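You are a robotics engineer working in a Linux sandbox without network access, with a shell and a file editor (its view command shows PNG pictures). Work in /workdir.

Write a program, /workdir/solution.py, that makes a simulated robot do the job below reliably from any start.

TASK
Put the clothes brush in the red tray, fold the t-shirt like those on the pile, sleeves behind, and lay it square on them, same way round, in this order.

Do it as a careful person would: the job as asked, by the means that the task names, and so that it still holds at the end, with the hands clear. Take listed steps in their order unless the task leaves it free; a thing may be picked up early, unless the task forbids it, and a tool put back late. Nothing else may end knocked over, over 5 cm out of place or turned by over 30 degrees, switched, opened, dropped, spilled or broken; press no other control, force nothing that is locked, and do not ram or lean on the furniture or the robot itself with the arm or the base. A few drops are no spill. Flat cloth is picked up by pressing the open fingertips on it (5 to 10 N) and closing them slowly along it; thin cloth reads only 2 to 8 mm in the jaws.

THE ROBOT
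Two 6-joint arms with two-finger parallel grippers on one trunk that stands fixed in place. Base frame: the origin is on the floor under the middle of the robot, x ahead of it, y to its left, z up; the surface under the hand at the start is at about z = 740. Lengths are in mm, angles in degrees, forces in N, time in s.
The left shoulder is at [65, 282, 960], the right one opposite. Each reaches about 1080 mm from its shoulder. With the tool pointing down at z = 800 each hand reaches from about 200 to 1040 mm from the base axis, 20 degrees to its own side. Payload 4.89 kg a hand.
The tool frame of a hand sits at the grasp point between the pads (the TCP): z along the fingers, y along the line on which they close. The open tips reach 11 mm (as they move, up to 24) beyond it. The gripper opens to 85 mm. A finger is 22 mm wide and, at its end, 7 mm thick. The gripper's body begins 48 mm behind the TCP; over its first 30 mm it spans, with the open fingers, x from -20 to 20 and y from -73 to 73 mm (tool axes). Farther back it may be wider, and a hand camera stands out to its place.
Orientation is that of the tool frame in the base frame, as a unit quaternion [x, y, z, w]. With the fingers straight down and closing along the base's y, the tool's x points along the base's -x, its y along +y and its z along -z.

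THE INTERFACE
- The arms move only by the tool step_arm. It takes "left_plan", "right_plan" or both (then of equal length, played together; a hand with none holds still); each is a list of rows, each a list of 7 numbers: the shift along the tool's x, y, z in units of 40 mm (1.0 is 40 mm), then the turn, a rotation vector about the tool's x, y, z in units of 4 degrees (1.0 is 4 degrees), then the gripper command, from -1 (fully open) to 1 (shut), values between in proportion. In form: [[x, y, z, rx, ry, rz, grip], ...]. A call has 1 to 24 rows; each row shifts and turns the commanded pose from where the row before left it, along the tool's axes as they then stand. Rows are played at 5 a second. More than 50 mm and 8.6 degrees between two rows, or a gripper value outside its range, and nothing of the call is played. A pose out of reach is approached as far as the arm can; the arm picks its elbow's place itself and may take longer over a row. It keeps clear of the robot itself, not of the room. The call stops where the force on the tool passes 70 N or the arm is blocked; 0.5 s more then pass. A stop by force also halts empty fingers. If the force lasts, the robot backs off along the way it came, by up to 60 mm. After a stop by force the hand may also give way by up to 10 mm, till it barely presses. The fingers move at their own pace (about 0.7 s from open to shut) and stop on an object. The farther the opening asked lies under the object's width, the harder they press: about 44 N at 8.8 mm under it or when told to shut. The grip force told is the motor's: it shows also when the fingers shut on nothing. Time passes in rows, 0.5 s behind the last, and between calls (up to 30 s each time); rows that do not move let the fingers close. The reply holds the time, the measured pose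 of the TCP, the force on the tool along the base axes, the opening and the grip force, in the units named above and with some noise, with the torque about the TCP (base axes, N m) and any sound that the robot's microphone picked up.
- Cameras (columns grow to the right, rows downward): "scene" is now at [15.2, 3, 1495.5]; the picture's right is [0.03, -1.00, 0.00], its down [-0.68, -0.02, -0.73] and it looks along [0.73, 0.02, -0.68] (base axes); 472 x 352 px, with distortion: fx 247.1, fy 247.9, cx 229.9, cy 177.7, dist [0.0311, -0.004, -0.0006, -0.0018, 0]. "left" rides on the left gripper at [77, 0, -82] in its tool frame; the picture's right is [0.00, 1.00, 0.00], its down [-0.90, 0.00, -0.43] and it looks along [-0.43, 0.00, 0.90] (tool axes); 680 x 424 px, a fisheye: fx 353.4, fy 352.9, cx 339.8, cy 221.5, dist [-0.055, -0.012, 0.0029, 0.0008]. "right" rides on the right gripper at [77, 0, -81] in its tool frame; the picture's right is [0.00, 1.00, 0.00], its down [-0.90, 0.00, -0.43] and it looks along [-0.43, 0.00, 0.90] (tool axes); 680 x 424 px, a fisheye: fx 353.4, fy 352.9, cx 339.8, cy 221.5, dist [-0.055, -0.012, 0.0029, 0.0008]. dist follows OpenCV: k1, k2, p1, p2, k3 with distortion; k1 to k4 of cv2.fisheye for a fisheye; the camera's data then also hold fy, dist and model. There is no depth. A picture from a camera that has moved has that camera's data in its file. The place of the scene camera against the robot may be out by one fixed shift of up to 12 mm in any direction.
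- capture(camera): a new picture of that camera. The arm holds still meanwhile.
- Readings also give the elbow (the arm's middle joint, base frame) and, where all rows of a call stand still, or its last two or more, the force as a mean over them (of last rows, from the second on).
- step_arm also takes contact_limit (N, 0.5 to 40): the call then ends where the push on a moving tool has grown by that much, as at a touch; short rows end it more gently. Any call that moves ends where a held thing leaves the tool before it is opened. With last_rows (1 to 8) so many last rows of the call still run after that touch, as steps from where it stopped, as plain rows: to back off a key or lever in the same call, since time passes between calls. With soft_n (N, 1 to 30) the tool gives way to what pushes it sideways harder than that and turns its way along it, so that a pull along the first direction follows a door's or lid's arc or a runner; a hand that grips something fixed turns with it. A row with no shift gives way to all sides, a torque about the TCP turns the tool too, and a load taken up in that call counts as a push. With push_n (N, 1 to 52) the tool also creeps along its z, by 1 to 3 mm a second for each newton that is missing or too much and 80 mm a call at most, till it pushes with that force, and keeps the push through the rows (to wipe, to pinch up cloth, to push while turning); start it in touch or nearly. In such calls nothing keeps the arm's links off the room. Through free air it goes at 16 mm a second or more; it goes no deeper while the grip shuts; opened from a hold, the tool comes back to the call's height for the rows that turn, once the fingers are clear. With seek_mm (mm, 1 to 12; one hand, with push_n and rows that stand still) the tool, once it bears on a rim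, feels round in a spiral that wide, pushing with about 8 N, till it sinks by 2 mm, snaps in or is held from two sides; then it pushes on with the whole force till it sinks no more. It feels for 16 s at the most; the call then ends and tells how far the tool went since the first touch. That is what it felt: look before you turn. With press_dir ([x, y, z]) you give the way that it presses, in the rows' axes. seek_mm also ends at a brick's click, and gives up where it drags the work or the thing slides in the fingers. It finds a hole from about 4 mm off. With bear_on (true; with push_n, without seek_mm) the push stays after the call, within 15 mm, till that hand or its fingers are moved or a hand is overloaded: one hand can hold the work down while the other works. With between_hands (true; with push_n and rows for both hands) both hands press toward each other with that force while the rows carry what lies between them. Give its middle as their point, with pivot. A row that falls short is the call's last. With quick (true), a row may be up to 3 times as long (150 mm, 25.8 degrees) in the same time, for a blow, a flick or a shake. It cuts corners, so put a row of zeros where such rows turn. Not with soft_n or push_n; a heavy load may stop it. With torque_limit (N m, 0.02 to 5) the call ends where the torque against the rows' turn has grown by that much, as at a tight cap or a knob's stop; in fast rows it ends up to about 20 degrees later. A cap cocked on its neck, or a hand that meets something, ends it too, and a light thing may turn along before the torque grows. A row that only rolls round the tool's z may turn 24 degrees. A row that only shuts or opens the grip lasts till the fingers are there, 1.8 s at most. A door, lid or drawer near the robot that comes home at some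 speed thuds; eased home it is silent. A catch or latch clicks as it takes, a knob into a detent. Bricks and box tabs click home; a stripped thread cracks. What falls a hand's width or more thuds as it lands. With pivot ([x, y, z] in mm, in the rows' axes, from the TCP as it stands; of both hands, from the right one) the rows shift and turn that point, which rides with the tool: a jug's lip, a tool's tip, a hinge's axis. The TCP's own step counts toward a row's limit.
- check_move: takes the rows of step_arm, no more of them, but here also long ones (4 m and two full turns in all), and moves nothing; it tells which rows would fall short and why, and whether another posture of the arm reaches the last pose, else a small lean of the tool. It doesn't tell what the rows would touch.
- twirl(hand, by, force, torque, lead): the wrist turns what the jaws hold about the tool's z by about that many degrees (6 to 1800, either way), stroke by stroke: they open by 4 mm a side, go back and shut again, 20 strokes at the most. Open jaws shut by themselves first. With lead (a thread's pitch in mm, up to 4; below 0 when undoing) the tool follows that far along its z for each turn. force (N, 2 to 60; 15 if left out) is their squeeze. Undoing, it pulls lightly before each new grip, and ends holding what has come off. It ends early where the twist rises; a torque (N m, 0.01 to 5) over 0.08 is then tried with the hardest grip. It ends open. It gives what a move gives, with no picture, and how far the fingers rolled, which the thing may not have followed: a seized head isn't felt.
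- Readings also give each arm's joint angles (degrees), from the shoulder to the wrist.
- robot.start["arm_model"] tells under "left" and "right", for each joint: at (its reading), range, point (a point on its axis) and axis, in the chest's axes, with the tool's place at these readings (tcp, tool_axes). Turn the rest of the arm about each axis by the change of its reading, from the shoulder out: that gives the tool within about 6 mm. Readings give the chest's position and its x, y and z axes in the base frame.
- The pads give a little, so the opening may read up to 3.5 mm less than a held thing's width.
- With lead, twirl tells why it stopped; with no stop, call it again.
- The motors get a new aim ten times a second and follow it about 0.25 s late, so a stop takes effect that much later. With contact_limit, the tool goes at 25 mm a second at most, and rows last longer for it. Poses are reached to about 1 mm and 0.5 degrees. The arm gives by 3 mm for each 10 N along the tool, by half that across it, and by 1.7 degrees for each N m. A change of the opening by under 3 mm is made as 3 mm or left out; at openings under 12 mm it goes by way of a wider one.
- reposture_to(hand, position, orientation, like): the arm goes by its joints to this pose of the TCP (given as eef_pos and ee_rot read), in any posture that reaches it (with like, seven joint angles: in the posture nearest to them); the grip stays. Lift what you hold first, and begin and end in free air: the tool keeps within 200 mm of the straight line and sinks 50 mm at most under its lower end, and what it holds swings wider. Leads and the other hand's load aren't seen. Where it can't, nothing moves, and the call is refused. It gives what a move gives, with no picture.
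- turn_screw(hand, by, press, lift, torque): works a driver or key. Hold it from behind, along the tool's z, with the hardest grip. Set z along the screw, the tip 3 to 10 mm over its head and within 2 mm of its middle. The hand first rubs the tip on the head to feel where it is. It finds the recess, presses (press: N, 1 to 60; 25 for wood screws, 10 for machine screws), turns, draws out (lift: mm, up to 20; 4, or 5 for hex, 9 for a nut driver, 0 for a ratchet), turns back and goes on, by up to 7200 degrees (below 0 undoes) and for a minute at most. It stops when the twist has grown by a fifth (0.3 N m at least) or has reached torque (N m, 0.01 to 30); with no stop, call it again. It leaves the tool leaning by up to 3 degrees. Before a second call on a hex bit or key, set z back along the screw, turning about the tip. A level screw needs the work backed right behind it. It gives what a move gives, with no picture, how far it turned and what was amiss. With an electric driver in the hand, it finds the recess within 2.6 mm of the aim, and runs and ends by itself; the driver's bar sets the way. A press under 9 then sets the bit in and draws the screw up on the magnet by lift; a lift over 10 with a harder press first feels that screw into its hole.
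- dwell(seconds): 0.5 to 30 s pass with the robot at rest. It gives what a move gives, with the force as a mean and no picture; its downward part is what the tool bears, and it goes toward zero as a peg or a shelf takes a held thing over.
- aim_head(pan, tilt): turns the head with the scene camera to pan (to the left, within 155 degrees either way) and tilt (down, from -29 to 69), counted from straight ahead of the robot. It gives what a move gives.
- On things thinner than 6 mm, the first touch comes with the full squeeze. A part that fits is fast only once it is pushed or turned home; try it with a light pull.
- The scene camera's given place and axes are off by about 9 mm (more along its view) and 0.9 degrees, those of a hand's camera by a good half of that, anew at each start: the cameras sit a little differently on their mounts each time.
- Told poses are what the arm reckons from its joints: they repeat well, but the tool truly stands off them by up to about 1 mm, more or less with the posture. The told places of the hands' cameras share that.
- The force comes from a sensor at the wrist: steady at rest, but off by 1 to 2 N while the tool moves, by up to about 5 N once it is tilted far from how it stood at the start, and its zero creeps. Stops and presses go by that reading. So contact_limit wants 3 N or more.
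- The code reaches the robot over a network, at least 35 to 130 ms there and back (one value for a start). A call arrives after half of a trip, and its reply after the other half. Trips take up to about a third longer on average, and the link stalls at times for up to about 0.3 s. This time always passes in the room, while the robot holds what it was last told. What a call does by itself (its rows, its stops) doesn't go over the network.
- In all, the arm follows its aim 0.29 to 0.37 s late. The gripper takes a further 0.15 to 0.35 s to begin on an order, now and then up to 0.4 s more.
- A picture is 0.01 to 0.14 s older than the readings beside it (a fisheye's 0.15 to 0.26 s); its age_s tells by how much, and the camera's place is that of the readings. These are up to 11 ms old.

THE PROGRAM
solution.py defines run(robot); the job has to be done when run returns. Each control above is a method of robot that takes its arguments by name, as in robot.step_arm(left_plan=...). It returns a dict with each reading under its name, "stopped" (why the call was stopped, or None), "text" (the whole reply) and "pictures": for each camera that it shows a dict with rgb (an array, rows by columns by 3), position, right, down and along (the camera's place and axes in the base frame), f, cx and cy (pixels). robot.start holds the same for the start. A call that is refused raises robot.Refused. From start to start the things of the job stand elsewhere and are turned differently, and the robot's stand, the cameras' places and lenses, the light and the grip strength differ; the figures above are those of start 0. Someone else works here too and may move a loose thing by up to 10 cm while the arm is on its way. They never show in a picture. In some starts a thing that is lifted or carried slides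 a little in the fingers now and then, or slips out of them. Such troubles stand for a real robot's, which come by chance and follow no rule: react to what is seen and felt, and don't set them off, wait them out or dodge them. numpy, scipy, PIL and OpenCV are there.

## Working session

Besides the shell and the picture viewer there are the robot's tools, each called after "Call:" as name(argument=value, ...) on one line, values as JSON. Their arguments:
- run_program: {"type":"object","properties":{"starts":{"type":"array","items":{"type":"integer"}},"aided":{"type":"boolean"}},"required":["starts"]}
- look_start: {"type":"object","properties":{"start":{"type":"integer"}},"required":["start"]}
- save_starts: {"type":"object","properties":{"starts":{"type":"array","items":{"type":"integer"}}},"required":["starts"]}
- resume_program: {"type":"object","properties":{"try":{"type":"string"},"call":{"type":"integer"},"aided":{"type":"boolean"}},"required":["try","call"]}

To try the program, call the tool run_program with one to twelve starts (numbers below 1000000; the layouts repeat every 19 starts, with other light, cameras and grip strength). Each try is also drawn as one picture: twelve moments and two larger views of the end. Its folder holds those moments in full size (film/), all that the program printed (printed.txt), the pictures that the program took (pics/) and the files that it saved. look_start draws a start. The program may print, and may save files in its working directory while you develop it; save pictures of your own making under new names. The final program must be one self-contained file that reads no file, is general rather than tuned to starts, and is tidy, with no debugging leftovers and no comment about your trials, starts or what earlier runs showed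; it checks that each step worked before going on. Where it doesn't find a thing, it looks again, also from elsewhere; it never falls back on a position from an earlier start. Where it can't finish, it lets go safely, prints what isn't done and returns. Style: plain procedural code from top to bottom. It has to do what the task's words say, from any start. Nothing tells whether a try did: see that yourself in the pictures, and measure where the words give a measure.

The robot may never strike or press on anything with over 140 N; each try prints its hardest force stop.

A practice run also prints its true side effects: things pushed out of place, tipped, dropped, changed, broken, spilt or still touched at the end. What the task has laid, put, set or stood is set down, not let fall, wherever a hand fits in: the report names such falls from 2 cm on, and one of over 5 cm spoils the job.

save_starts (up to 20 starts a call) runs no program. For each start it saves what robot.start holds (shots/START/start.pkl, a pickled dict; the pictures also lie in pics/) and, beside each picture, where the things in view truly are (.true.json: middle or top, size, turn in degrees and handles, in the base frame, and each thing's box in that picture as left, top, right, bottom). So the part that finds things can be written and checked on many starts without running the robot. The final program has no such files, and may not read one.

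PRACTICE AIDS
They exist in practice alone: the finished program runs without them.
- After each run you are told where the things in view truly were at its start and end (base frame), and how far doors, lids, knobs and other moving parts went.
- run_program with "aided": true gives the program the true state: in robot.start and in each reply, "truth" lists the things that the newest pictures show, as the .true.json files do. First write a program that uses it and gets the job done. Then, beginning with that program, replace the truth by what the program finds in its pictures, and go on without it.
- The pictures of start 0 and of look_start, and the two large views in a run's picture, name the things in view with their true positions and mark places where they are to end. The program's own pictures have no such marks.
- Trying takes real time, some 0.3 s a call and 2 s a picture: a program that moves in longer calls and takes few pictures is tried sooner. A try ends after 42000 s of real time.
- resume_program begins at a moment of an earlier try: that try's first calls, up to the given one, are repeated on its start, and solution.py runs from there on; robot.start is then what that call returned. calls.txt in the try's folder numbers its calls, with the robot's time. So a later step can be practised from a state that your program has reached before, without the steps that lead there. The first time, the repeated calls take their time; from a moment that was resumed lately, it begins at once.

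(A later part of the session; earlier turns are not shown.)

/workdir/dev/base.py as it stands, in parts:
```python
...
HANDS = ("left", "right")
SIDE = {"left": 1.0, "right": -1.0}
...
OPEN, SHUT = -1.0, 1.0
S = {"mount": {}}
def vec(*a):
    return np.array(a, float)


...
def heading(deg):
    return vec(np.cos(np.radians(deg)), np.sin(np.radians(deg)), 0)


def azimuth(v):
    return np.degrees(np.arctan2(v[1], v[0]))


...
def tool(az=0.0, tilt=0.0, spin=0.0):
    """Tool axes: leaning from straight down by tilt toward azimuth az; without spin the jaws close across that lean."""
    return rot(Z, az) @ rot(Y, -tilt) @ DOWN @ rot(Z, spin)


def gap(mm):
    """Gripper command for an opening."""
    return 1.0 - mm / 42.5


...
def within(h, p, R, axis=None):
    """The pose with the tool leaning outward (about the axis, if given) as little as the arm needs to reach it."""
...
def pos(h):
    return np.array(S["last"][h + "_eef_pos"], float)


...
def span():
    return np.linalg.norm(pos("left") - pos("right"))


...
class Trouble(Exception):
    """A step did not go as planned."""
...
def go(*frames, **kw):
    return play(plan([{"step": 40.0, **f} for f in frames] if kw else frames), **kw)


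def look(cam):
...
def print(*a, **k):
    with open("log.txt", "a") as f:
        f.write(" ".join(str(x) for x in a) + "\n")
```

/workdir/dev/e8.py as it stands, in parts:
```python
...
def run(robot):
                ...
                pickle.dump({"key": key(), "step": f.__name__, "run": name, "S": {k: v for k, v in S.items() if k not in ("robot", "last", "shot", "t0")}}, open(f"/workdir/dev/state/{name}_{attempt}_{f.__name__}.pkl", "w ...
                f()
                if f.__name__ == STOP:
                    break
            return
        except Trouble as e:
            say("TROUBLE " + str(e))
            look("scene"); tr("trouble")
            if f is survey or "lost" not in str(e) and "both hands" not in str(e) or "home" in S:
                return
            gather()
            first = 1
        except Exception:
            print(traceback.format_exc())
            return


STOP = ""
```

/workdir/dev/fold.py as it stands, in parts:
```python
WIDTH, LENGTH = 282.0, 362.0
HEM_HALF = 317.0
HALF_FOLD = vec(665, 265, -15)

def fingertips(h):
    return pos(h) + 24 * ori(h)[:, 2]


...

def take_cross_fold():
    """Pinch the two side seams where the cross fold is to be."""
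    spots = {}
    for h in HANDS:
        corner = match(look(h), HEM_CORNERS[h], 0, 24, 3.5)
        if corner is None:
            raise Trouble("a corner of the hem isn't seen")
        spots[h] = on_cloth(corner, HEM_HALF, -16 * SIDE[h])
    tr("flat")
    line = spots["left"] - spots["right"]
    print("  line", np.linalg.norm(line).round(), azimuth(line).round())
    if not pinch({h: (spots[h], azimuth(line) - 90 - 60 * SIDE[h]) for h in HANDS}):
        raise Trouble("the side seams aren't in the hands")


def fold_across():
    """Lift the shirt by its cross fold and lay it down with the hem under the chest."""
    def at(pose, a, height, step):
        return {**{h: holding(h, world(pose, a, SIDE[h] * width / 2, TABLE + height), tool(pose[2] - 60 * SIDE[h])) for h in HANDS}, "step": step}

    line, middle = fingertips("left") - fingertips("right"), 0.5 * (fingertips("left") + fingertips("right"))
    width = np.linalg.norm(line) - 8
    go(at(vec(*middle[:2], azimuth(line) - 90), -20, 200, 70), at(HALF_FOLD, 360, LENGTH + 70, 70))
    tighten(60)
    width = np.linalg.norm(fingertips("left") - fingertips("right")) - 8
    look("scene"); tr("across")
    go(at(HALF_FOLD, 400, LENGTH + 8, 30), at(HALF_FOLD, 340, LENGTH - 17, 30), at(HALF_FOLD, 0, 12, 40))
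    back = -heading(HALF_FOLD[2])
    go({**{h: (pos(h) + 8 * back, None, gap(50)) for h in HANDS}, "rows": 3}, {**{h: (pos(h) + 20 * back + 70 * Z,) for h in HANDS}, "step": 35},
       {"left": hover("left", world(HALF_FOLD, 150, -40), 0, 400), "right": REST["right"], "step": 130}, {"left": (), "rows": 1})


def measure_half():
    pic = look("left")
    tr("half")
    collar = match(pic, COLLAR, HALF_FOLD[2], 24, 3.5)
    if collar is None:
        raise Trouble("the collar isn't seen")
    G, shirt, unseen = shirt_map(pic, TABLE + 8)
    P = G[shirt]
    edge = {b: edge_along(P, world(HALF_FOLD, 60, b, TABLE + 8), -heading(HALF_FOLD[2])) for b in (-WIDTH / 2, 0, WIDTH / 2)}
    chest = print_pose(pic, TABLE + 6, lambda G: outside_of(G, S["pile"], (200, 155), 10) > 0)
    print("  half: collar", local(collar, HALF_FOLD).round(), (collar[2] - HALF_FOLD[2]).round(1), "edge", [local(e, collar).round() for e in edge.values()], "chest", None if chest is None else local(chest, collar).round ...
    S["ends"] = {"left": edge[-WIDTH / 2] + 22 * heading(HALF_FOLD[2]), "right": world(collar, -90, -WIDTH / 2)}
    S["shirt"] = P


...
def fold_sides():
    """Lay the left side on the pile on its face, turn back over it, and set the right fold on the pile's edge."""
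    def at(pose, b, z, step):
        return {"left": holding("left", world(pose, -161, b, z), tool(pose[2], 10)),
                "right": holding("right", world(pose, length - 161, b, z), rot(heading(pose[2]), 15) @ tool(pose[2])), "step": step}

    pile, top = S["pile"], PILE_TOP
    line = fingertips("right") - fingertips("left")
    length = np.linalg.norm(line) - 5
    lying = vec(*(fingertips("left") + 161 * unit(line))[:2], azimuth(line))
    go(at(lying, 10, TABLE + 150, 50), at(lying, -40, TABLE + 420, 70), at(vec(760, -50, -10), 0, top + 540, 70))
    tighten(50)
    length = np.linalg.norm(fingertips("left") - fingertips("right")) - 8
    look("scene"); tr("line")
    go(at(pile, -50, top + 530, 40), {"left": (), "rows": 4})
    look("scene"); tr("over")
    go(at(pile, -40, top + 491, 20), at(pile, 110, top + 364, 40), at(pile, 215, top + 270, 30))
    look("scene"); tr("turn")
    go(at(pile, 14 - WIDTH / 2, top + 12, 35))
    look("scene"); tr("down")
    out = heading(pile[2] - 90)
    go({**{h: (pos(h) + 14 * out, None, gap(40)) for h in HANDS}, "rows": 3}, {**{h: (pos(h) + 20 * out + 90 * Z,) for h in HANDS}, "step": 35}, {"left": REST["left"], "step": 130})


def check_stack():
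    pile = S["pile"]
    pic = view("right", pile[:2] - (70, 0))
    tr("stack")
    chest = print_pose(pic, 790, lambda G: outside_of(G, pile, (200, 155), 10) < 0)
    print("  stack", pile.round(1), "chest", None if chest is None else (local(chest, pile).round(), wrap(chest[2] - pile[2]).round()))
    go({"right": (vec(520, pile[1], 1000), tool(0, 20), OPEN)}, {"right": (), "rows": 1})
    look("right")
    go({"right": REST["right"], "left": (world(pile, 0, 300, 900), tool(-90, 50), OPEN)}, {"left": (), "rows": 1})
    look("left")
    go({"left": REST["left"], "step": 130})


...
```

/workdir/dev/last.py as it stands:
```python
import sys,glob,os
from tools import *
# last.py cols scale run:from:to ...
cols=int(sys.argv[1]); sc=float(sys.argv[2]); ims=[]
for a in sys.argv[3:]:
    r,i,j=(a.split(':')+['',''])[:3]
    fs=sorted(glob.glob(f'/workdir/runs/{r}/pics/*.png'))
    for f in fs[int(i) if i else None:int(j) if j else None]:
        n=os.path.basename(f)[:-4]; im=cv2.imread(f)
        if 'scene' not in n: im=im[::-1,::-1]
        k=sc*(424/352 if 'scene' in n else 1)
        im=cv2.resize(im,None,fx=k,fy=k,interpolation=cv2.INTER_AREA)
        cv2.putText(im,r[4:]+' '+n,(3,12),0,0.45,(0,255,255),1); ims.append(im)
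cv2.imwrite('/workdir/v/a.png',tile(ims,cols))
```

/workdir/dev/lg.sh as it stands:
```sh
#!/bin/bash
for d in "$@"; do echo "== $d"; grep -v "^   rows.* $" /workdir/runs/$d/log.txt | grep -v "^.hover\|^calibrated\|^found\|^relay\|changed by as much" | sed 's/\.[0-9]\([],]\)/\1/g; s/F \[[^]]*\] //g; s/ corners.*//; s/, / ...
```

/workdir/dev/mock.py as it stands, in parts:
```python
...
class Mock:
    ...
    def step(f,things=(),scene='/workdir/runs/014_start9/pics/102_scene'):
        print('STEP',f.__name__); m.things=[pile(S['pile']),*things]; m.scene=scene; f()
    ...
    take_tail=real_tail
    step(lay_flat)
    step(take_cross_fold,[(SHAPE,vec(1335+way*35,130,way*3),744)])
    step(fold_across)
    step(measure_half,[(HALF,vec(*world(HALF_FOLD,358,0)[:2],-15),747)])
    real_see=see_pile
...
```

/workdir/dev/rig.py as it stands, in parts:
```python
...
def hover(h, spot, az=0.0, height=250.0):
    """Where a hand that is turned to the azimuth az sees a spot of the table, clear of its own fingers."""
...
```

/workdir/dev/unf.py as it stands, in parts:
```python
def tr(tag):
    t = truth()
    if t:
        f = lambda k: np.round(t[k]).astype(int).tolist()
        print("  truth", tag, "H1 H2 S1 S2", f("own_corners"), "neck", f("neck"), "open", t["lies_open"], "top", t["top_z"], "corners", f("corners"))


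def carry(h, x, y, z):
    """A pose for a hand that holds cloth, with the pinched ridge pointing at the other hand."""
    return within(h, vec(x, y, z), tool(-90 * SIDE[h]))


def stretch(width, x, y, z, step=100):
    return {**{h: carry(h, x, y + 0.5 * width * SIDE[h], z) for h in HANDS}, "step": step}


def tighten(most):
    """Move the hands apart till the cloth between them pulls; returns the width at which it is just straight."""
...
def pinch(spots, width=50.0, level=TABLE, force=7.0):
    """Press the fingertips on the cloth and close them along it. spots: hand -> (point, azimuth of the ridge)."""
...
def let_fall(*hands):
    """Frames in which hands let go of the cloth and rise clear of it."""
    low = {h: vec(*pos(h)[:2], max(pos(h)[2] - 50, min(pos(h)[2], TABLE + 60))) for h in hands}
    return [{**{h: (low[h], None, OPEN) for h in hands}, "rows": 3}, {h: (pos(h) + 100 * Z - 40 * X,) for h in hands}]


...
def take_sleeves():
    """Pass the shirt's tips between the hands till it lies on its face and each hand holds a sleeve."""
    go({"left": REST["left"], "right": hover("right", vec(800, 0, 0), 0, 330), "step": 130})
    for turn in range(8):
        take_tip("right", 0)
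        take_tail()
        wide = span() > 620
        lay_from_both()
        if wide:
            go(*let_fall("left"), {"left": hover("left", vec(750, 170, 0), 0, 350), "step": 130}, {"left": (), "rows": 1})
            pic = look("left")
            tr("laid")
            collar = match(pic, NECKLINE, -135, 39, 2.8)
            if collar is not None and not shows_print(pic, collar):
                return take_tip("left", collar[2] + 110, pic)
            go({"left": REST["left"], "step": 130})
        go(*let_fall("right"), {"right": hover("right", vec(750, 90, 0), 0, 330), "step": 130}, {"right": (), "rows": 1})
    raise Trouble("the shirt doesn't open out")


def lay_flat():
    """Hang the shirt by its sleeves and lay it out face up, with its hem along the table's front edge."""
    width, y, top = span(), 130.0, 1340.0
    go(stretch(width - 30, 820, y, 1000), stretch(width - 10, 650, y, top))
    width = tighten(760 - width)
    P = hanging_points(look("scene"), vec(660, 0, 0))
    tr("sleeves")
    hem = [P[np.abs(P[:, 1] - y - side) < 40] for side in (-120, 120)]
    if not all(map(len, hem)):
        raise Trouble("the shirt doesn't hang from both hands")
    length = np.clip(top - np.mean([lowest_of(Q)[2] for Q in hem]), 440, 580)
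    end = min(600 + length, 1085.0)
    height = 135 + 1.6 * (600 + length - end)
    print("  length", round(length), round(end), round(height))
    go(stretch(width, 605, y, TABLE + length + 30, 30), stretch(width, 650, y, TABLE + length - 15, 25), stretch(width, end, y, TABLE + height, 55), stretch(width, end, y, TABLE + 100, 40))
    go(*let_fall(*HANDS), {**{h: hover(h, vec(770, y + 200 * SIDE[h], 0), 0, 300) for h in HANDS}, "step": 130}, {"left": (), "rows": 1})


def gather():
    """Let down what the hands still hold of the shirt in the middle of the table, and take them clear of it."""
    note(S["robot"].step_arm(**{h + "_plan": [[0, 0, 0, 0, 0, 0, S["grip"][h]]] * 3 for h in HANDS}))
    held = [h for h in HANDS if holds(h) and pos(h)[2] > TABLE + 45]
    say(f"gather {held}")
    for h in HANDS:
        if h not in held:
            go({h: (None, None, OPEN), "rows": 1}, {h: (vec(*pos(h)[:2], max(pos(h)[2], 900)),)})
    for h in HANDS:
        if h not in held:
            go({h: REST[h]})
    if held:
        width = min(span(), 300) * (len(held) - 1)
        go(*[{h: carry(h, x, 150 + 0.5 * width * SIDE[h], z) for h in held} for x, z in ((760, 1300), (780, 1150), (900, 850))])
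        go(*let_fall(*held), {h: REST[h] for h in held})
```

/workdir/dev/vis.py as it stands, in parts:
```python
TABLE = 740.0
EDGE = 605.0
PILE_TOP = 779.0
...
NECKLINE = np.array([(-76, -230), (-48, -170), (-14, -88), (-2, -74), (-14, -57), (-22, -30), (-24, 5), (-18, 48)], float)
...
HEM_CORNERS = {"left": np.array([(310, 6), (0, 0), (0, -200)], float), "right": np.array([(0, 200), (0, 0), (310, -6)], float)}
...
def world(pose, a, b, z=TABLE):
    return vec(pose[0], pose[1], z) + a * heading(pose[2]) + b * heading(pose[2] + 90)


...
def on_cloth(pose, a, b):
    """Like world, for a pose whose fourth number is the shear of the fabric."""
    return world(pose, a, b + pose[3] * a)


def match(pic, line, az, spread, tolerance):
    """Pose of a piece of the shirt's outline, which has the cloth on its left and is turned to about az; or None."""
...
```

```bash
cd /workdir/dev && cp unf.py unf_022.py && cp fold.py fold_022.py && python3 - <<'EOF'
import re
s=open('vis.py').read()
s=s.replace("EDGE = 605.0","EDGE = 610.0")
open('vis.py','w').write(s)
s=open('unf.py').read()
s=s.replace("match(pic, NECKLINE, -135, 39, 2.8)","match(pic, NECKLINE, -135, 21, 2.4)")
a=s.index("def lay_flat"); b=s.index("def gather")
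s=s[:a]+'''def lay_flat():
    """Hang the shirt by its sleeves and draw it up over the table's front edge, face up, till its hem lies along that edge."""
    def at(x, height, step):
        return {**{h: carry(h, x + 10 * SIDE[h], y + 0.5 * width * SIDE[h], TABLE + height) for h in HANDS}, "step": step}

    width, y = span(), 130.0
    go(stretch(width - 30, 820, y, 1000), stretch(width - 10, 650, y, 1340))
    width = tighten(760 - width)
    look("scene"); tr("sleeves")
    if not 630 < width < 740:
        raise Trouble("the shirt doesn't hang by its sleeves")
    go(at(560, 580, 45), at(555, 440, 45), at(1008, 190, 55), at(1058, 100, 40))
    go(*let_fall(*HANDS))


'''+s[b:]
open('unf.py','w').write(s)
s=open('fold.py').read()
s=s.replace("HEM_HALF = 317.0","HEM_HALF = 330.0\nFOLD_LINE = -155.0").replace("HALF_FOLD = vec(665, 265, -15)","HALF_FOLD = vec(645, 205, -4)")
a=s.index("def take_cross_fold"); b=s.index("def fold_across")
s=s[:a]+'''def lean_for(h, p, az):
    return np.degrees(np.arccos(-within(h, vec(p[0], p[1], TABLE + 58), tool(az), heading(az + 90))[1][2, 2]))


def take_cross_fold():
    """Pinch the two side seams where the cross fold is to be. First slide the shirt if its hem hangs down or lies too far away."""
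    for attempt in range(5):
        go({**{h: hover(h, vec(720, 130 + 200 * SIDE[h], 0), 0, 300) for h in HANDS}, "step": 130}, {"left": (), "rows": 1})
        corners = {h: match(look(h), HEM_CORNERS[h], 0, 24, 3.5) for h in HANDS}
        tr("flat")
        if any(corner is None for corner in corners.values()):
            raise Trouble("a corner of the hem isn't seen")
        spots = {h: on_cloth(corners[h], HEM_HALF, -16 * SIDE[h]) for h in HANDS}
        line, hem = spots["left"] - spots["right"], min(corner[0] for corner in corners.values())
        az = azimuth(line) - 90
        print("  line", np.linalg.norm(line).round(), az.round(), "hem", hem.round())
        if not 390 < np.linalg.norm(line) < 470:
            raise Trouble("the shirt doesn't lie open")
        slant = next((a for a in (60, 50, 40, 30) if all(lean_for(h, spots[h], az - a * SIDE[h]) < 27 for h in HANDS)), None)
        if hem < EDGE - 6:
            shifts = {h: max(EDGE + 30 - corners[h][0], 0) for h in HANDS}
            pinch({h: (on_cloth(corners[h], 270, -25 * SIDE[h]), az) for h in HANDS})
        elif slant is None:
            shifts = {h: EDGE + 25 - corners[h][0] for h in HANDS}
            pinch({h: (on_cloth(corners[h], 25, -30 * SIDE[h]), az) for h in HANDS})
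        elif pinch({h: (spots[h], az - slant * SIDE[h]) for h in HANDS}) and min(map(opening, HANDS)) > 1.5:
            S["slant"] = slant
            return
        else:
            shifts = {h: 0 for h in HANDS}
        go({**{h: (pos(h) + 6 * Z + shifts[h] * X,) for h in HANDS}, "step": 25}, {**{h: (None, None, gap(50)) for h in HANDS}, "rows": 3}, {h: (pos(h) + 80 * Z,) for h in HANDS})
    raise Trouble("the side seams aren't in the hands")


'''+s[b:]
s=s.replace("tool(pose[2] - 60 * SIDE[h])) for h in HANDS}","tool(pose[2] - S[\"slant\"] * SIDE[h])) for h in HANDS}")
s=s.replace("go(at(HALF_FOLD, 400, LENGTH + 8, 30), at(HALF_FOLD, 340, LENGTH - 17, 30), at(HALF_FOLD, 0, 12, 40))","go(at(HALF_FOLD, 425, LENGTH + 5, 30), at(HALF_FOLD, 405, HEM_HALF - 12, 25), at(HALF_FOLD, 305, HEM_HALF - 28, 30), at(HALF_FOLD, 0, 12, 40))")
s=s.replace("for b in (-WIDTH / 2, 0, WIDTH / 2)}","for b in (FOLD_LINE, 0, WIDTH / 2)}").replace('edge[-WIDTH / 2] + 22','edge[FOLD_LINE] + 22').replace("world(collar, -90, -WIDTH / 2)","world(collar, -90, FOLD_LINE)")
s=s.replace('''fingertips("right")) - 8
    look("scene"); tr("line")''','''fingertips("right")) - 11
    look("scene"); tr("line")''')
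s=s.replace("at(pile, -50, top + 530, 40)","at(pile, -70, top + 545, 40)").replace("go(at(pile, -40, top + 491, 20), at(pile, 110, top + 364, 40), at(pile, 215, top + 270, 30))","go(at(pile, -65, top + 505, 20), at(pile, 85, top + 378, 40), at(pile, 204, top + 259, 30))").replace("0, top + 540, 70)","0, top + 550, 70)")
s=s.replace('''    go({"right": (vec(520, pile[1], 1000), tool(0, 20), OPEN)}, {"right": (), "rows": 1})
    look("right")
''','''    go({"right": (world(pile, 100, 0, 1090), tool(pile[2] + 140), OPEN)}, {"right": (), "rows": 1})
    look("right")
''')
open('fold.py','w').write(s)
s=open('e8.py').read()
s=s.replace('''            if f is survey or "lost" not in str(e) and "both hands" not in str(e) or "home" in S:''','''            if f is survey or "lost" not in str(e) and "sleeves" not in str(e) or "home" in S:''')
s=s.replace('STOP = ""','STOP = "check_stack"')
open('e8.py','w').write(s)
s=open('mock.py').read()
s=s.replace("vec(1335+way*35,130,way*3)","vec(1305+way*12,130,way*2)").replace("vec(*world(HALF_FOLD,358,0)[:2],-15)","vec(*world(HALF_FOLD,358,0)[:2],HALF_FOLD[2])")
s=s.replace("    step(lay_flat)","    go(stretch(570,850,130,900)); step(lay_flat)")
open('mock.py','w').write(s)
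EOF
./mk.sh base.py cam.py vis.py rig.py unf.py fold.py e8.py; python3 fake.py; python3 mock.py 2>&1 | awk '/STEP lay_flat/{p=1} p' | grep -v "^   rows" | cut -c1-170
```

```text
undefined set() unused ['well_inside', 'print_share']
STEP lay_flat
   -> l [ 650.  410. 1340.] tilt 0 j7 -102 r [ 650. -150. 1340.] tilt 6 j7 -78 t 36
   -> l [ 650.  460. 1340.] tilt 0 j7 -107 r [ 650. -200. 1340.] tilt 6 j7 -82 t 39
  tightened 560 to 660
[taut] real 1 clock 38.6 | l [650.0, 460.0, 1340.0] F [0, 0, 0] o 4 | r [650.0, -200.0, 1340.0] F [0, 0, 0] o 4 
   -> l [1068.  455.  840.] tilt 28 j7 -100 r [1048. -195.  840.] tilt 28 j7 -85 t 43
   -> l [1028.  455.  940.] tilt 28 j7 -100 r [1008. -195.  940.] tilt 28 j7 -85 t 45
STEP take_cross_fold
   -> l [ 710.  330. 1040.] tilt 0 j7 -4 r [ 709.  -70. 1040.] tilt 0 j7 18 t 47
  match [644.23 339.08   1.37   0.  ] rms 0.8 others [8.3, 8.4]
  match [ 660.61 -125.89    2.37   -0.  ] rms 0.9 others [8.3, 8.4]
  line 430.0 2.0 hem 644.0
  pinch {'left': (array([974., 332., 740.]), -48), 'right': (array([990., -97., 740.]), 52)}
   -> l [974. 333. 770.] tilt 4 j7 -52 r [ 985. -104.  772.] tilt 24 j7 -43 t 48
   -> l [974. 333. 770.] tilt 4 j7 -52 r [ 985. -104.  772.] tilt 24 j7 -43 t 50
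[pinched in 1.8] real 1 clock 50.2 | l [973.5, 333.4, 769.7] F [0, 0, 0] o 4 | r [984.5, -104.1, 771.7] F [0, 0, 0] o 4 
STEP fold_across
   -> l [1003.  390. 1190.] tilt 40 j7 -60 r [ 972.  -38. 1186.] tilt 54 j7 -29 t 52
   -> l [1005.  410. 1191.] tilt 40 j7 -61 r [ 970.  -58. 1186.] tilt 54 j7 -30 t 54
  tightened 429 to 469
[taut] real 1 clock 53.6 | l [1004.9, 410.2, 1190.6] F [0, 0, 0] o 4 | r [970.1, -57.5, 1185.9] F [0, 0, 0] o 4 
   -> l [715. 427. 829.] tilt 3 j7 -67 r [683. -26. 828.] tilt 5 j7 -24 t 59
   -> l [661. 431. 776.] tilt 0 j7 -68 r [629. -21. 776.] tilt 0 j7 -22 t 60
   -> l [ 759.  155. 1140.] tilt 0 j7 10 r [ 560. -480. 1080.] tilt 10 j7 -24 t 63
STEP measure_half
  match [1004.18  179.11   -4.12   -0.  ] rms 0.8 others [4.6, 4.7, 4.8]
  dots [2, 1, 0, -1, -2] [802. 193. 746.] pitch 27.0 error 0.1
  half: collar [360.  -1.] -0.1 edge [array([-365., -155.]), array([-364.,    0.]), array([-366.,  141.])] chest [-203.   -0.]
STEP fetch_pile
   -> l [ 560.  520. 1080.] tilt 10 j7 -29 r [ 560. -480. 1080.] tilt 10 j7 -24 t 64
   -> l [ 560.  520. 1080.] tilt 10 j7 -29 r [ 820. -380. 1170.] tilt 0 j7 -7 t 66
  pile [ 931.05622031 -381.068579    -12.07088055] []
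  goal [ 725. -305.]
   -> l [ 560.  520. 1080.] tilt 10 j7 -29 r [ 946. -384.  785.] tilt 0 j7 6 t 68
   -> l [ 560.  520. 1080.] tilt 10 j7 -29 r [ 737. -307.  785.] tilt 0 j7 10 t 72
[dragged] real 2 clock 71.6 | l [560.0, 520.0, 1080.0] F [0, 0, 0] o 85.0 | r [736.8, -307.1, 785.0] F [0, 0, 0] o 85.0 
   -> l [ 560.  520. 1080.] tilt 10 j7 -29 r [ 737. -307.  815.] tilt 0 j7 10 t 72
   -> l [ 560.  520. 1080.] tilt 10 j7 -29 r [ 616. -255. 1170.] tilt 0 j7 3 t 74
  pile [ 726.30930977 -256.15830876  -12.08953593] []
   -> l [ 560.  520. 1080.] tilt 10 j7 -29 r [ 741. -259.  785.] tilt 0 j7 14 t 76
   -> l [ 560.  520. 1080.] tilt 10 j7 -29 r [ 740. -311.  785.] tilt 0 j7 10 t 78
[dragged] real 2 clock 77.8 | l [560.0, 520.0, 1080.0] F [0, 0, 0] o 85.0 | r [739.5, -311.2, 785.0] F [0, 0, 0] o 85.0 
   -> l [ 560.  520. 1080.] tilt 10 j7 -29 r [ 740. -311.  815.] tilt 0 j7 10 t 79
   -> l [ 560.  520. 1080.] tilt 10 j7 -29 r [ 616. -305. 1170.] tilt 0 j7 -2 t 80
  pile [ 726.3326083  -306.09958926  -12.08985115] []
STEP take_fold_line
   -> l [591. 129. 948.] tilt 18 j7 13 r [903. -29. 940.] tilt 12 j7 20 t 82
  pinch {'left': (array([651.,  49., 748.]), -4), 'right': (array([903.,  31., 740.]), -4)}
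   -> l [644.  50. 771.] tilt 18 j7 18 r [898.  31. 771.] tilt 14 j7 25 t 83
   -> l [644.  50. 771.] tilt 18 j7 18 r [898.  31. 771.] tilt 14 j7 25 t 85
[pinched in 1.8] real 2 clock 84.8 | l [644.1, 49.7, 771.4] F [0, 0, 0] o 4 | r [898.2, 31.4, 771.1] F [0, 0, 0] o 4 
STEP fold_sides
   -> l [ 595.  -20. 1352.] tilt 16 j7 19 r [ 834.  -76. 1347.] tilt 42 j7 22 t 87
   -> l [ 581.  -16. 1352.] tilt 16 j7 19 r [ 849.  -80. 1346.] tilt 42 j7 22 t 89
  tightened 245 to 275
[taut] real 2 clock 88.6 | l [580.8, -16.4, 1352.4] F [0, 0, 0] o 4 | r [848.6, -79.5, 1346.5] F [0, 0, 0] o 4 
   -> l [ 542. -327. 1340.] tilt 49 j7 39 r [ 806. -403. 1345.] tilt 27 j7 -3 t 92
   -> l [ 608.  -72. 1062.] tilt 10 j7 20 r [ 872. -135. 1061.] tilt 15 j7 19 t 95
   -> l [ 537. -394.  814.] tilt 13 j7 41 r [ 802. -459.  814.] tilt 15 j7 -6 t 98
   -> l [ 560.  520. 1080.] tilt 10 j7 -29 r [ 798. -478.  904.] tilt 15 j7 -8 t 102
STEP check_stack
   -> l [ 560.  520. 1080.] tilt 10 j7 -29 r [ 617. -306. 1170.] tilt 0 j7 -2 t 103
  dots [2, 1, 0, -1, -2] [ 702. -303.  790.] pitch 26.3 error 0.2
  stack [ 726.3 -306.1  -12.1] chest (array([-25.,  -2.]), np.float64(-0.0))
   -> l [ 560.  520. 1080.] tilt 10 j7 -29 r [ 824. -327. 1090.] tilt 0 j7 -131 t 105
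   -> l [789. -13. 900.] tilt 50 j7 -77 r [ 560. -480. 1080.] tilt 10 j7 -24 t 108
   -> l [ 560.  520. 1080.] tilt 10 j7 -29 r [ 560. -480. 1080.] tilt 10 j7 -24 t 109
   -> l [ 650.  380. 1300.] tilt 0 j7 -99 r [ 650. -120. 1300.] tilt 0 j7 -75 t 111
   -> l [ 650.  380. 1300.] tilt 0 j7 -99 r [ 650. -120. 1300.] tilt 0 j7 -75 t 112
STEP gather
   -> l [ 650.  380. 1300.] tilt 0 j7 -99 r [ 650. -120. 1300.] tilt 0 j7 -75 t 113
[gather ['left', 'right']] real 3 clock 113.2 | l [650.0, 380.0, 1300.0] F [0, 0, 0] o 4 | r [650.0, -120.0, 1300.0] F [0, 0, 0] o 4 
   -> l [900. 300. 850.] tilt 0 j7 -91 r [900.  -0. 850.] tilt 10 j7 -72 t 115
   -> l [ 560.  520. 1080.] tilt 10 j7 -29 r [ 560. -480. 1080.] tilt 10 j7 -24 t 118
   -> l [750. 105. 900.] tilt 0 j7 -76 r [ 750. -605.  900.] tilt 0 j7 -116 t 2
   -> l [750. 105. 900.] tilt 0 j7 -76 r [ 750. -605.  900.] tilt 0 j7 -116 t 3
STEP take_sleeves
   -> l [ 560.  520. 1080.] tilt 10 j7 -29 r [ 779.   -2. 1070.] tilt 0 j7 21 t 4
  pinch {'right': (array([740., 263., 744.]), 1)}
   -> l [ 560.  520. 1080.] tilt 10 j7 -29 r [733. 263. 771.] tilt 20 j7 38 t 6
   -> l [ 560.  520. 1080.] tilt 10 j7 -29 r [733. 263. 771.] tilt 20 j7 38 t 8
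[pinched in 1.8] real 0 clock 7.8 | l [560.0, 520.0, 1080.0] F [0, 0, 0] o 85.0 | r [732.9, 263.2, 771.5] F [0, 0, 0] o 4 
   -> l [ 560.  520. 1080.] tilt 10 j7 -29 r [ 720.  140. 1570.] tilt 86 j7 -51 t 10
  hang [740. 371. 783.] 780
   -> l [750.  89. 990.] tilt 0 j7 -74 r [ 760. -680.  890.] tilt 0 j7 -121 t 13
   -> l [ 969.  355. 1040.] tilt 14 j7 -95 r [ 760. -680.  890.] tilt 0 j7 -121 t 15
   -> l [1024.  565. 1040.] tilt 28 j7 -106 r [ 760. -680.  890.] tilt 0 j7 -121 t 16
  pinch {'left': (array([1167.,  530.,  744.]), -96)}
   -> l [1044.  504.  791.] tilt 64 j7 -103 r [ 760. -680.  890.] tilt 0 j7 -121 t 18
   -> l [1044.  504.  791.] tilt 64 j7 -103 r [ 760. -680.  890.] tilt 0 j7 -121 t 20
[pinched in 1.8] real 0 clock 19.6 | l [1044.3, 504.3, 791.0] F [0, 0, 0] o 4 | r [760.0, -680.0, 890.0] F [0, 0, 0] o 4 
   -> l [750. 100. 770.] tilt 0 j7 -75 r [ 760. -620.  890.] tilt 0 j7 -117 t 21
SPAN 730
   -> l [ 660.  565. 1380.] tilt 8 j7 -117 r [ 660. -165. 1380.] tilt 12 j7 -80 t 24
  low [670. 333. 852.] 553
   -> l [990. 560. 870.] tilt 10 j7 -107 r [ 990. -160.  870.] tilt 16 j7 -83 t 27
   -> l [ 728.  170. 1090.] tilt 0 j7 10 r [ 990. -160.  870.] tilt 16 j7 -83 t 29
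  match [ 798.75  -41.29 -140.97   -0.02] rms 0.6 others [3.8, 3.9, 4.6]
  pinch {'left': (array([734., 319., 744.]), -40)}
   -> l [734. 319. 769.] tilt 0 j7 -43 r [ 990. -160.  870.] tilt 16 j7 -83 t 31
   -> l [734. 319. 769.] tilt 0 j7 -43 r [ 990. -160.  870.] tilt 16 j7 -83 t 33
[pinched in 1.8] real 1 clock 33.0 | l [734.3, 319.5, 769.0] F [0, 0, 0] o 4 | r [990.0, -160.0, 870.0] F [0, 0, 0] o 4 
   -> l [850. 415. 900.] tilt 0 j7 -99 r [ 850. -155.  900.] tilt 0 j7 -81 t 34
STEP lay_flat
   -> l [ 650.  410. 1340.] tilt 0 j7 -102 r [ 650. -150. 1340.] tilt 6 j7 -78 t 36
   -> l [ 650.  460. 1340.] tilt 0 j7 -107 r [ 650. -200. 1340.] tilt 6 j7 -82 t 39
  tightened 560 to 660
[taut] real 1 clock 38.6 | l [650.0, 460.0, 1340.0] F [0, 0, 0] o 4 | r [650.0, -200.0, 1340.0] F [0, 0, 0] o 4 
   -> l [1068.  455.  840.] tilt 28 j7 -100 r [1048. -195.  840.] tilt 28 j7 -85 t 43
   -> l [1028.  455.  940.] tilt 28 j7 -100 r [1008. -195.  940.] tilt 28 j7 -85 t 45
STEP take_cross_fold
   -> l [ 710.  330. 1040.] tilt 0 j7 -4 r [ 709.  -70. 1040.] tilt 0 j7 18 t 47
  match [635.97 385.65  -2.26  -0.  ] rms 0.9 others [8.3, 8.5]
  match [619.78 -79.06  -1.72  -0.  ] rms 0.8 others [4.1]
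  line 430.0 -2.0 hem 620.0
  pinch {'left': (array([965., 356., 740.]), -62), 'right': (array([950., -74., 740.]), 58)}
   -> l [965. 356. 769.] tilt 0 j7 -66 r [947. -79. 771.] tilt 14 j7 -47 t 48
   -> l [965. 356. 769.] tilt 0 j7 -66 r [947. -79. 771.] tilt 14 j7 -47 t 50
[pinched in 1.8] real 1 clock 50.2 | l [965.1, 355.7, 769.0] F [0, 0, 0] o 4 | r [947.4, -78.8, 771.0] F [0, 0, 0] o 4 
STEP fold_across
   -> l [1003.  391. 1190.] tilt 40 j7 -70 r [ 972.  -38. 1186.] tilt 54 j7 -39 t 52
   -> l [1005.  411. 1191.] tilt 40 j7 -71 r [ 970.  -58. 1186.] tilt 54 j7 -40 t 54
  tightened 430 to 470
[taut] real 1 clock 53.6 | l [1004.9, 410.7, 1190.5] F [0, 0, 0] o 4 | r [970.0, -57.9, 1185.9] F [0, 0, 0] o 4 
   -> l [715. 427. 829.] tilt 3 j7 -77 r [683. -26. 828.] tilt 5 j7 -34 t 59
   -> l [661. 431. 776.] tilt 0 j7 -78 r [629. -21. 776.] tilt 0 j7 -32 t 60
   -> l [ 759.  155. 1140.] tilt 0 j7 10 r [ 560. -480. 1080.] tilt 10 j7 -24 t 63
STEP measure_half
  match [1004.18  179.11   -4.12   -0.  ] rms 0.8 others [4.6, 4.7, 4.8]
  dots [2, 1, 0, -1, -2] [802. 193. 746.] pitch 27.0 error 0.1
  half: collar [360.  -1.] -0.1 edge [array([-365., -155.]), array([-364.,    0.]), array([-366.,  141.])] chest [-203.   -0.]
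STEP fetch_pile
   -> l [ 560.  520. 1080.] tilt 10 j7 -29 r [ 560. -480. 1080.] tilt 10 j7 -24 t 64
   -> l [ 560.  520. 1080.] tilt 10 j7 -29 r [ 820. -380. 1170.] tilt 0 j7 -7 t 66
  pile [ 930.99737971 -380.31895364   12.98068562] []
  goal [ 725. -340.]
   -> l [ 560.  520. 1080.] tilt 10 j7 -29 r [ 946. -377.  785.] tilt 0 j7 -19 t 68
   -> l [ 560.  520. 1080.] tilt 10 j7 -29 r [ 737. -336.  785.] tilt 0 j7 -17 t 71
[dragged] real 2 clock 71.4 | l [560.0, 520.0, 1080.0] F [0, 0, 0] o 85.0 | r [736.7, -336.1, 785.0] F [0, 0, 0] o 85.0 
   -> l [ 560.  520. 1080.] tilt 10 j7 -29 r [ 737. -336.  815.] tilt 0 j7 -17 t 72
   -> l [ 560.  520. 1080.] tilt 10 j7 -29 r [ 615. -255. 1170.] tilt 0 j7 3 t 74
  pile [ 726.22604401 -255.36034529   12.93222607] []
   -> l [ 560.  520. 1080.] tilt 10 j7 -29 r [ 741. -252.  785.] tilt 0 j7 -10 t 76
   -> l [ 560.  520. 1080.] tilt 10 j7 -29 r [ 740. -340.  785.] tilt 0 j7 -17 t 78
[dragged] real 2 clock 78.0 | l [560.0, 520.0, 1080.0] F [0, 0, 0] o 85.0 | r [739.6, -339.6, 785.0] F [0, 0, 0] o 85.0 
   -> l [ 560.  520. 1080.] tilt 10 j7 -29 r [ 740. -340.  815.] tilt 0 j7 -17 t 79
   -> l [ 560.  520. 1080.] tilt 10 j7 -29 r [ 616. -340. 1170.] tilt 0 j7 -6 t 80
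  pile [ 726.11469914 -340.32057199   12.93785341] []
STEP take_fold_line
   -> l [591. 129. 948.] tilt 18 j7 13 r [903. -29. 940.] tilt 12 j7 20 t 82
  pinch {'left': (array([651.,  49., 748.]), -4), 'right': (array([903.,  31., 740.]), -4)}
   -> l [644.  50. 771.] tilt 18 j7 18 r [898.  31. 771.] tilt 14 j7 25 t 83
   -> l [644.  50. 771.] tilt 18 j7 18 r [898.  31. 771.] tilt 14 j7 25 t 85
[pinched in 1.8] real 2 clock 85.0 | l [644.1, 49.7, 771.4] F [0, 0, 0] o 4 | r [898.2, 31.4, 771.1] F [0, 0, 0] o 4 
STEP fold_sides
   -> l [ 595.  -20. 1352.] tilt 16 j7 19 r [ 834.  -76. 1347.] tilt 42 j7 22 t 88
   -> l [ 581.  -16. 1352.] tilt 16 j7 19 r [ 849.  -79. 1346.] tilt 42 j7 22 t 89
  tightened 245 to 275
[taut] real 2 clock 88.8 | l [580.8, -16.3, 1352.4] F [0, 0, 0] o 4 | r [848.6, -79.5, 1346.5] F [0, 0, 0] o 4 
   -> l [ 569. -426. 1324.] tilt 89 j7 72 r [ 835. -391. 1345.] tilt 31 j7 -27 t 93
   -> l [ 519. -179. 1062.] tilt 10 j7 58 r [ 785. -124. 1061.] tilt 15 j7 -5 t 97
   -> l [ 584. -485.  803.] tilt 59 j7 69 r [ 859. -446.  814.] tilt 15 j7 -29 t 100
   -> l [ 560.  520. 1080.] tilt 10 j7 -29 r [ 864. -466.  904.] tilt 15 j7 -31 t 104
STEP check_stack
   -> l [ 560.  520. 1080.] tilt 10 j7 -29 r [ 617. -340. 1170.] tilt 0 j7 -6 t 105
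  dots [2, 1, 0, -1, -2] [ 701. -345.  790.] pitch 26.3 error 0.3
  stack [ 726.1 -340.3   12.9] chest (array([-25.,   1.]), np.float64(0.0))
   -> l [ 560.  520. 1080.] tilt 10 j7 -29 r [ 824. -318. 1090.] tilt 0 j7 -155 t 108
   -> l [659. -48. 900.] tilt 50 j7 -69 r [ 560. -480. 1080.] tilt 10 j7 -24 t 111
   -> l [ 560.  520. 1080.] tilt 10 j7 -29 r [ 560. -480. 1080.] tilt 10 j7 -24 t 112
   -> l [ 650.  380. 1300.] tilt 0 j7 -99 r [ 650. -120. 1300.] tilt 0 j7 -75 t 114
   -> l [ 650.  380. 1300.] tilt 0 j7 -99 r [ 650. -120. 1300.] tilt 0 j7 -75 t 115
STEP gather
   -> l [ 650.  380. 1300.] tilt 0 j7 -99 r [ 650. -120. 1300.] tilt 0 j7 -75 t 116
[gather ['left', 'right']] real 3 clock 116.2 | l [650.0, 380.0, 1300.0] F [0, 0, 0] o 4 | r [650.0, -120.0, 1300.0] F [0, 0, 0] o 4 
   -> l [900. 300. 850.] tilt 0 j7 -91 r [900.   0. 850.] tilt 10 j7 -72 t 118
   -> l [ 560.  520. 1080.] tilt 10 j7 -29 r [ 560. -480. 1080.] tilt 10 j7 -24 t 121
```

Call:
resume_program(try="022_start2", call=73, aided=true)

```text
start 2: the program ran to its end; ended at 179 s after 24 calls; force stops 0; side effects: tee caddy was pushed out of place; picture: runs/024_start2/film.png
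truly, at the start (base frame, mm): clothes brush middle [912.0, -307.0, 795.0], turned -80.0 degrees; tee caddy top [822.0, 452.0, 744.0], turned -73.0 degrees; teal t-shirt middle [893.0, -12.0, 784.0], its own corners (two of the hem, then the upper outer ends) [[885.0, 82.0, 743.0], [911.0, -23.0, 742.0], [767.0, 68.0, 752.0], [952.0, 57.0, 741.0]], the middle of its top edge [861.0, -121.0, 744.0], 12% lying open; folded teal t-shirt middle [922.0, -326.0, 769.0], turned -94.0 degrees; folded teal t-shirt middle [916.0, -320.0, 750.0], turned -97.0 degrees; red tray middle [822.0, 452.0, 757.0], turned -73.0 degrees
truly, at the end (base frame, mm): clothes brush middle [740.0, 888.0, 760.0], turned -79.0 degrees; tee caddy top [739.0, 883.0, 744.0], turned -79.0 degrees; teal t-shirt middle [784.0, 203.0, 747.0], its own corners (two of the hem, then the upper outer ends) [[999.0, 410.0, 742.0], [930.0, -41.0, 742.0], [829.0, -66.0, 742.0], [819.0, 493.0, 741.0]], the middle of its top edge [938.0, 206.0, 746.0], 52% lying open
```

Call:
resume_program(try="022_start8", call=73, aided=true)

```text
start 8: the program ran to its end; ended at 181 s after 24 calls; force stops 0; side effects: tee caddy was pushed out of place; picture: runs/025_start8/film.png
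truly, at the start (base frame, mm): clothes brush middle [851.0, -322.0, 795.0], turned -75.0 degrees; tee caddy top [790.0, 441.0, 744.0], turned -114.0 degrees; teal t-shirt middle [893.0, -12.0, 784.0], its own corners (two of the hem, then the upper outer ends) [[885.0, 82.0, 743.0], [911.0, -22.0, 742.0], [767.0, 69.0, 752.0], [952.0, 57.0, 741.0]], the middle of its top edge [861.0, -121.0, 744.0], 12% lying open; face cloth middle [638.0, -802.0, 743.0], its own corners [[740.0, -680.0, 744.0], [524.0, -698.0, 743.0], [540.0, -917.0, 743.0], [757.0, -900.0, 743.0]], 100% lying open; brush cap middle [520.0, -960.0, 779.0], turned -180.0 degrees; brush cap middle [465.0, -990.0, 779.0], turned -180.0 degrees; settled polish bottle middle [520.0, -960.0, 765.0], turned 180.0 degrees; settled polish bottle middle [465.0, -990.0, 765.0], turned 180.0 degrees
truly, at the end (base frame, mm): clothes brush middle [737.0, 892.0, 760.0], turned -80.0 degrees; tee caddy top [740.0, 881.0, 744.0], turned -80.0 degrees; teal t-shirt middle [773.0, 188.0, 746.0], its own corners (two of the hem, then the upper outer ends) [[972.0, 415.0, 742.0], [919.0, -62.0, 742.0], [803.0, -94.0, 741.0], [853.0, 427.0, 742.0]], the middle of its top edge [940.0, 176.0, 747.0], 51% lying open
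```

```bash
cd /workdir/dev; ls -lt --time-style=full-iso ../runs | head -5; for d in $(ls -t ../runs | head -2); do ./lg.sh $d; done
```

```text
total 380
drwxr-xr-x 4 agent agent 4096 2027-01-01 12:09:31.347679764 +0000 025_start8
drwxr-xr-x 4 agent agent 4096 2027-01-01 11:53:16.187633146 +0000 024_start2
drwxr-xr-x 4 agent agent 4096 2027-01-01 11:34:55.179580511 +0000 023_start0
drwxr-xr-x 4 agent agent 4096 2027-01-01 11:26:25.563556148 +0000 022_start4
== 025_start8
resumed lay_flat [ 0.   0.2  0.2  0.  -0.2 -0.2  0] 022_start8
STEP lay_flat clock 124.8 real 0
  tightened 527 to 680
  truth sleeves  [[672,356,803],[670,-112,813],[643,-226,1311],[650,484,1311]] neck [627,98,1221] open 0.11 top 1341.0
STEP take_cross_fold clock 139.1 real 113
  match [597.88 366.19   0.36  -0.02] rms 1.1 others []
  match [ 607.89 -117.58    2.59   -0.  ] rms 1.0 others [9]
  truth flat  [[595,369,738],[607,-116,744],[1040,-178,766],[1058,473,748]] neck [992,117,748] open 0.76 top 777.0
  line 433.0 1.0 hem 598.0
  pinch {'left': (array([868.,338.,740.]),1),'right': (array([877.,-81.,740.]),1)}
[pinched in 8] clock 152.0 | l [867,336,766] o 6.4 | r [876,-80,766] o 4.5 
  match [635.2  371.57  -0.01  -0.03] rms 1.3 others []
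  match [ 645.46 -112.54    1.92    0.01] rms 1.9 others [8,9,9]
  truth flat  [[637,373,750],[643,-108,745],[1042,-177,766],[1058,473,748]] neck [990,120,748] open 0.69 top 780.0
  line 426.0 1.0 hem 635.0
  pinch {'left': (array([965.,345.,740.]),-59),'right': (array([975.,-81.,740.]),61)}
[pinched in 8] clock 166.7 | l [966,343,769] o 7.0 | r [973,-85,768] o 4.5 
STEP fold_across clock 166.7 real 305
  tightened 421 to 470
  truth across  [[996,415,838],[969,-39,843],[994,-91,958],[1029,420,969]] neck [1016,188,870] open 0.09 top 1186.0
STEP measure_half clock 180.7 real 429
  truth half  [[972,415,742],[919,-62,742],[803,-94,741],[853,427,742]] neck [940,176,747] open 0.51 top 767.0
  match [630.03 117.65 -10.17  -0.02] rms 5.1 others [5,5,5]
[TROUBLE the collar isn't seen] clock 180.7 | l [759,155,1139] o 85.1 | r [562,-480,1079] o 85.1 
  truth trouble  [[972,415,742],[919,-62,742],[803,-94,741],[853,427,742]] neck [940,176,747] open 0.51 top 767.0
== 024_start2
resumed lay_flat [ 0.   0.1  0.   0.   0.1 -0.1  0] 022_start2
STEP lay_flat clock 118.2 real 0
  tightened 568 to 685
  truth sleeves  [[636,355,809],[674,-112,812],[643,-227,1316],[648,486,1311]] neck [628,99,1219] open 0.1 top 1339.0
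STEP take_cross_fold clock 131.6 real 138
  match [602.44 373.46  -1.55  -0.05] rms 1.1 others []
  match [ 601.88 -115.89    0.74    0.  ] rms 0.8 others []
  truth flat  [[607,372,742],[601,-116,740],[1046,-205,796],[1061,437,744]] neck [987,90,746] open 0.74 top 800.0
  line 429.0 0.0 hem 602.0
  pinch {'left': (array([871.,329.,740.]),0),'right': (array([872.,-87.,740.]),0)}
[pinched in 8] clock 144.4 | l [870,327,766] o 4.3 | r [872,-87,766] o 4.3 
  match [652.75 377.71  -3.47  -0.04] rms 2.4 others [8]
  match [ 642.93 -111.42    0.19    0.01] rms 1.8 others [8]
  truth flat  [[654,377,742],[640,-108,743],[1052,-198,798],[1060,440,745]] neck [983,96,746] open 0.68 top 802.0
  line 419.0 -1.0 hem 643.0
  pinch {'left': (array([980.,328.,740.]),-61),'right': (array([973.,-91.,740.]),59)}
[pinched in 8] clock 162.6 | l [979,329,769] o 2.9 | r [970,-92,766] o 4.3 
STEP fold_across clock 162.6 real 377
  tightened 408 to 468
[taut] clock 167.7 | l [1006,408,1185] o 2.9 | r [971,-57,1179] o 4.0 
  truth across  [[986,385,808],[946,-39,837],[975,-69,958],[1060,445,973]] neck [1021,198,873] open 0.1 top 1181.0
STEP measure_half clock 178.0 real 504
  truth half  [[999,410,742],[930,-41,742],[829,-66,742],[819,493,741]] neck [938,206,746] open 0.52 top 776.0
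  match [1008.59  280.67   -1.22    0.01] rms 4.8 others [5,5,5]
[TROUBLE the collar isn't seen] clock 178.0 | l [759,154,1139] o 84.8 | r [560,-479,1080] o 85.1 
  truth trouble  [[999,410,742],[930,-41,742],[829,-66,742],[819,493,741]] neck [938,206,746] open 0.52 top 776.0
```

```bash
cd /workdir/dev && ls ../runs/024_start2/pics | grep png && python3 last.py 4 0.68 024_start2:-8: 025_start8:-8:
```

```text
096_scene.png
101_left.png
102_right.png
108_left.png
109_right.png
116_scene.png
121_left.png
122_scene.png
```

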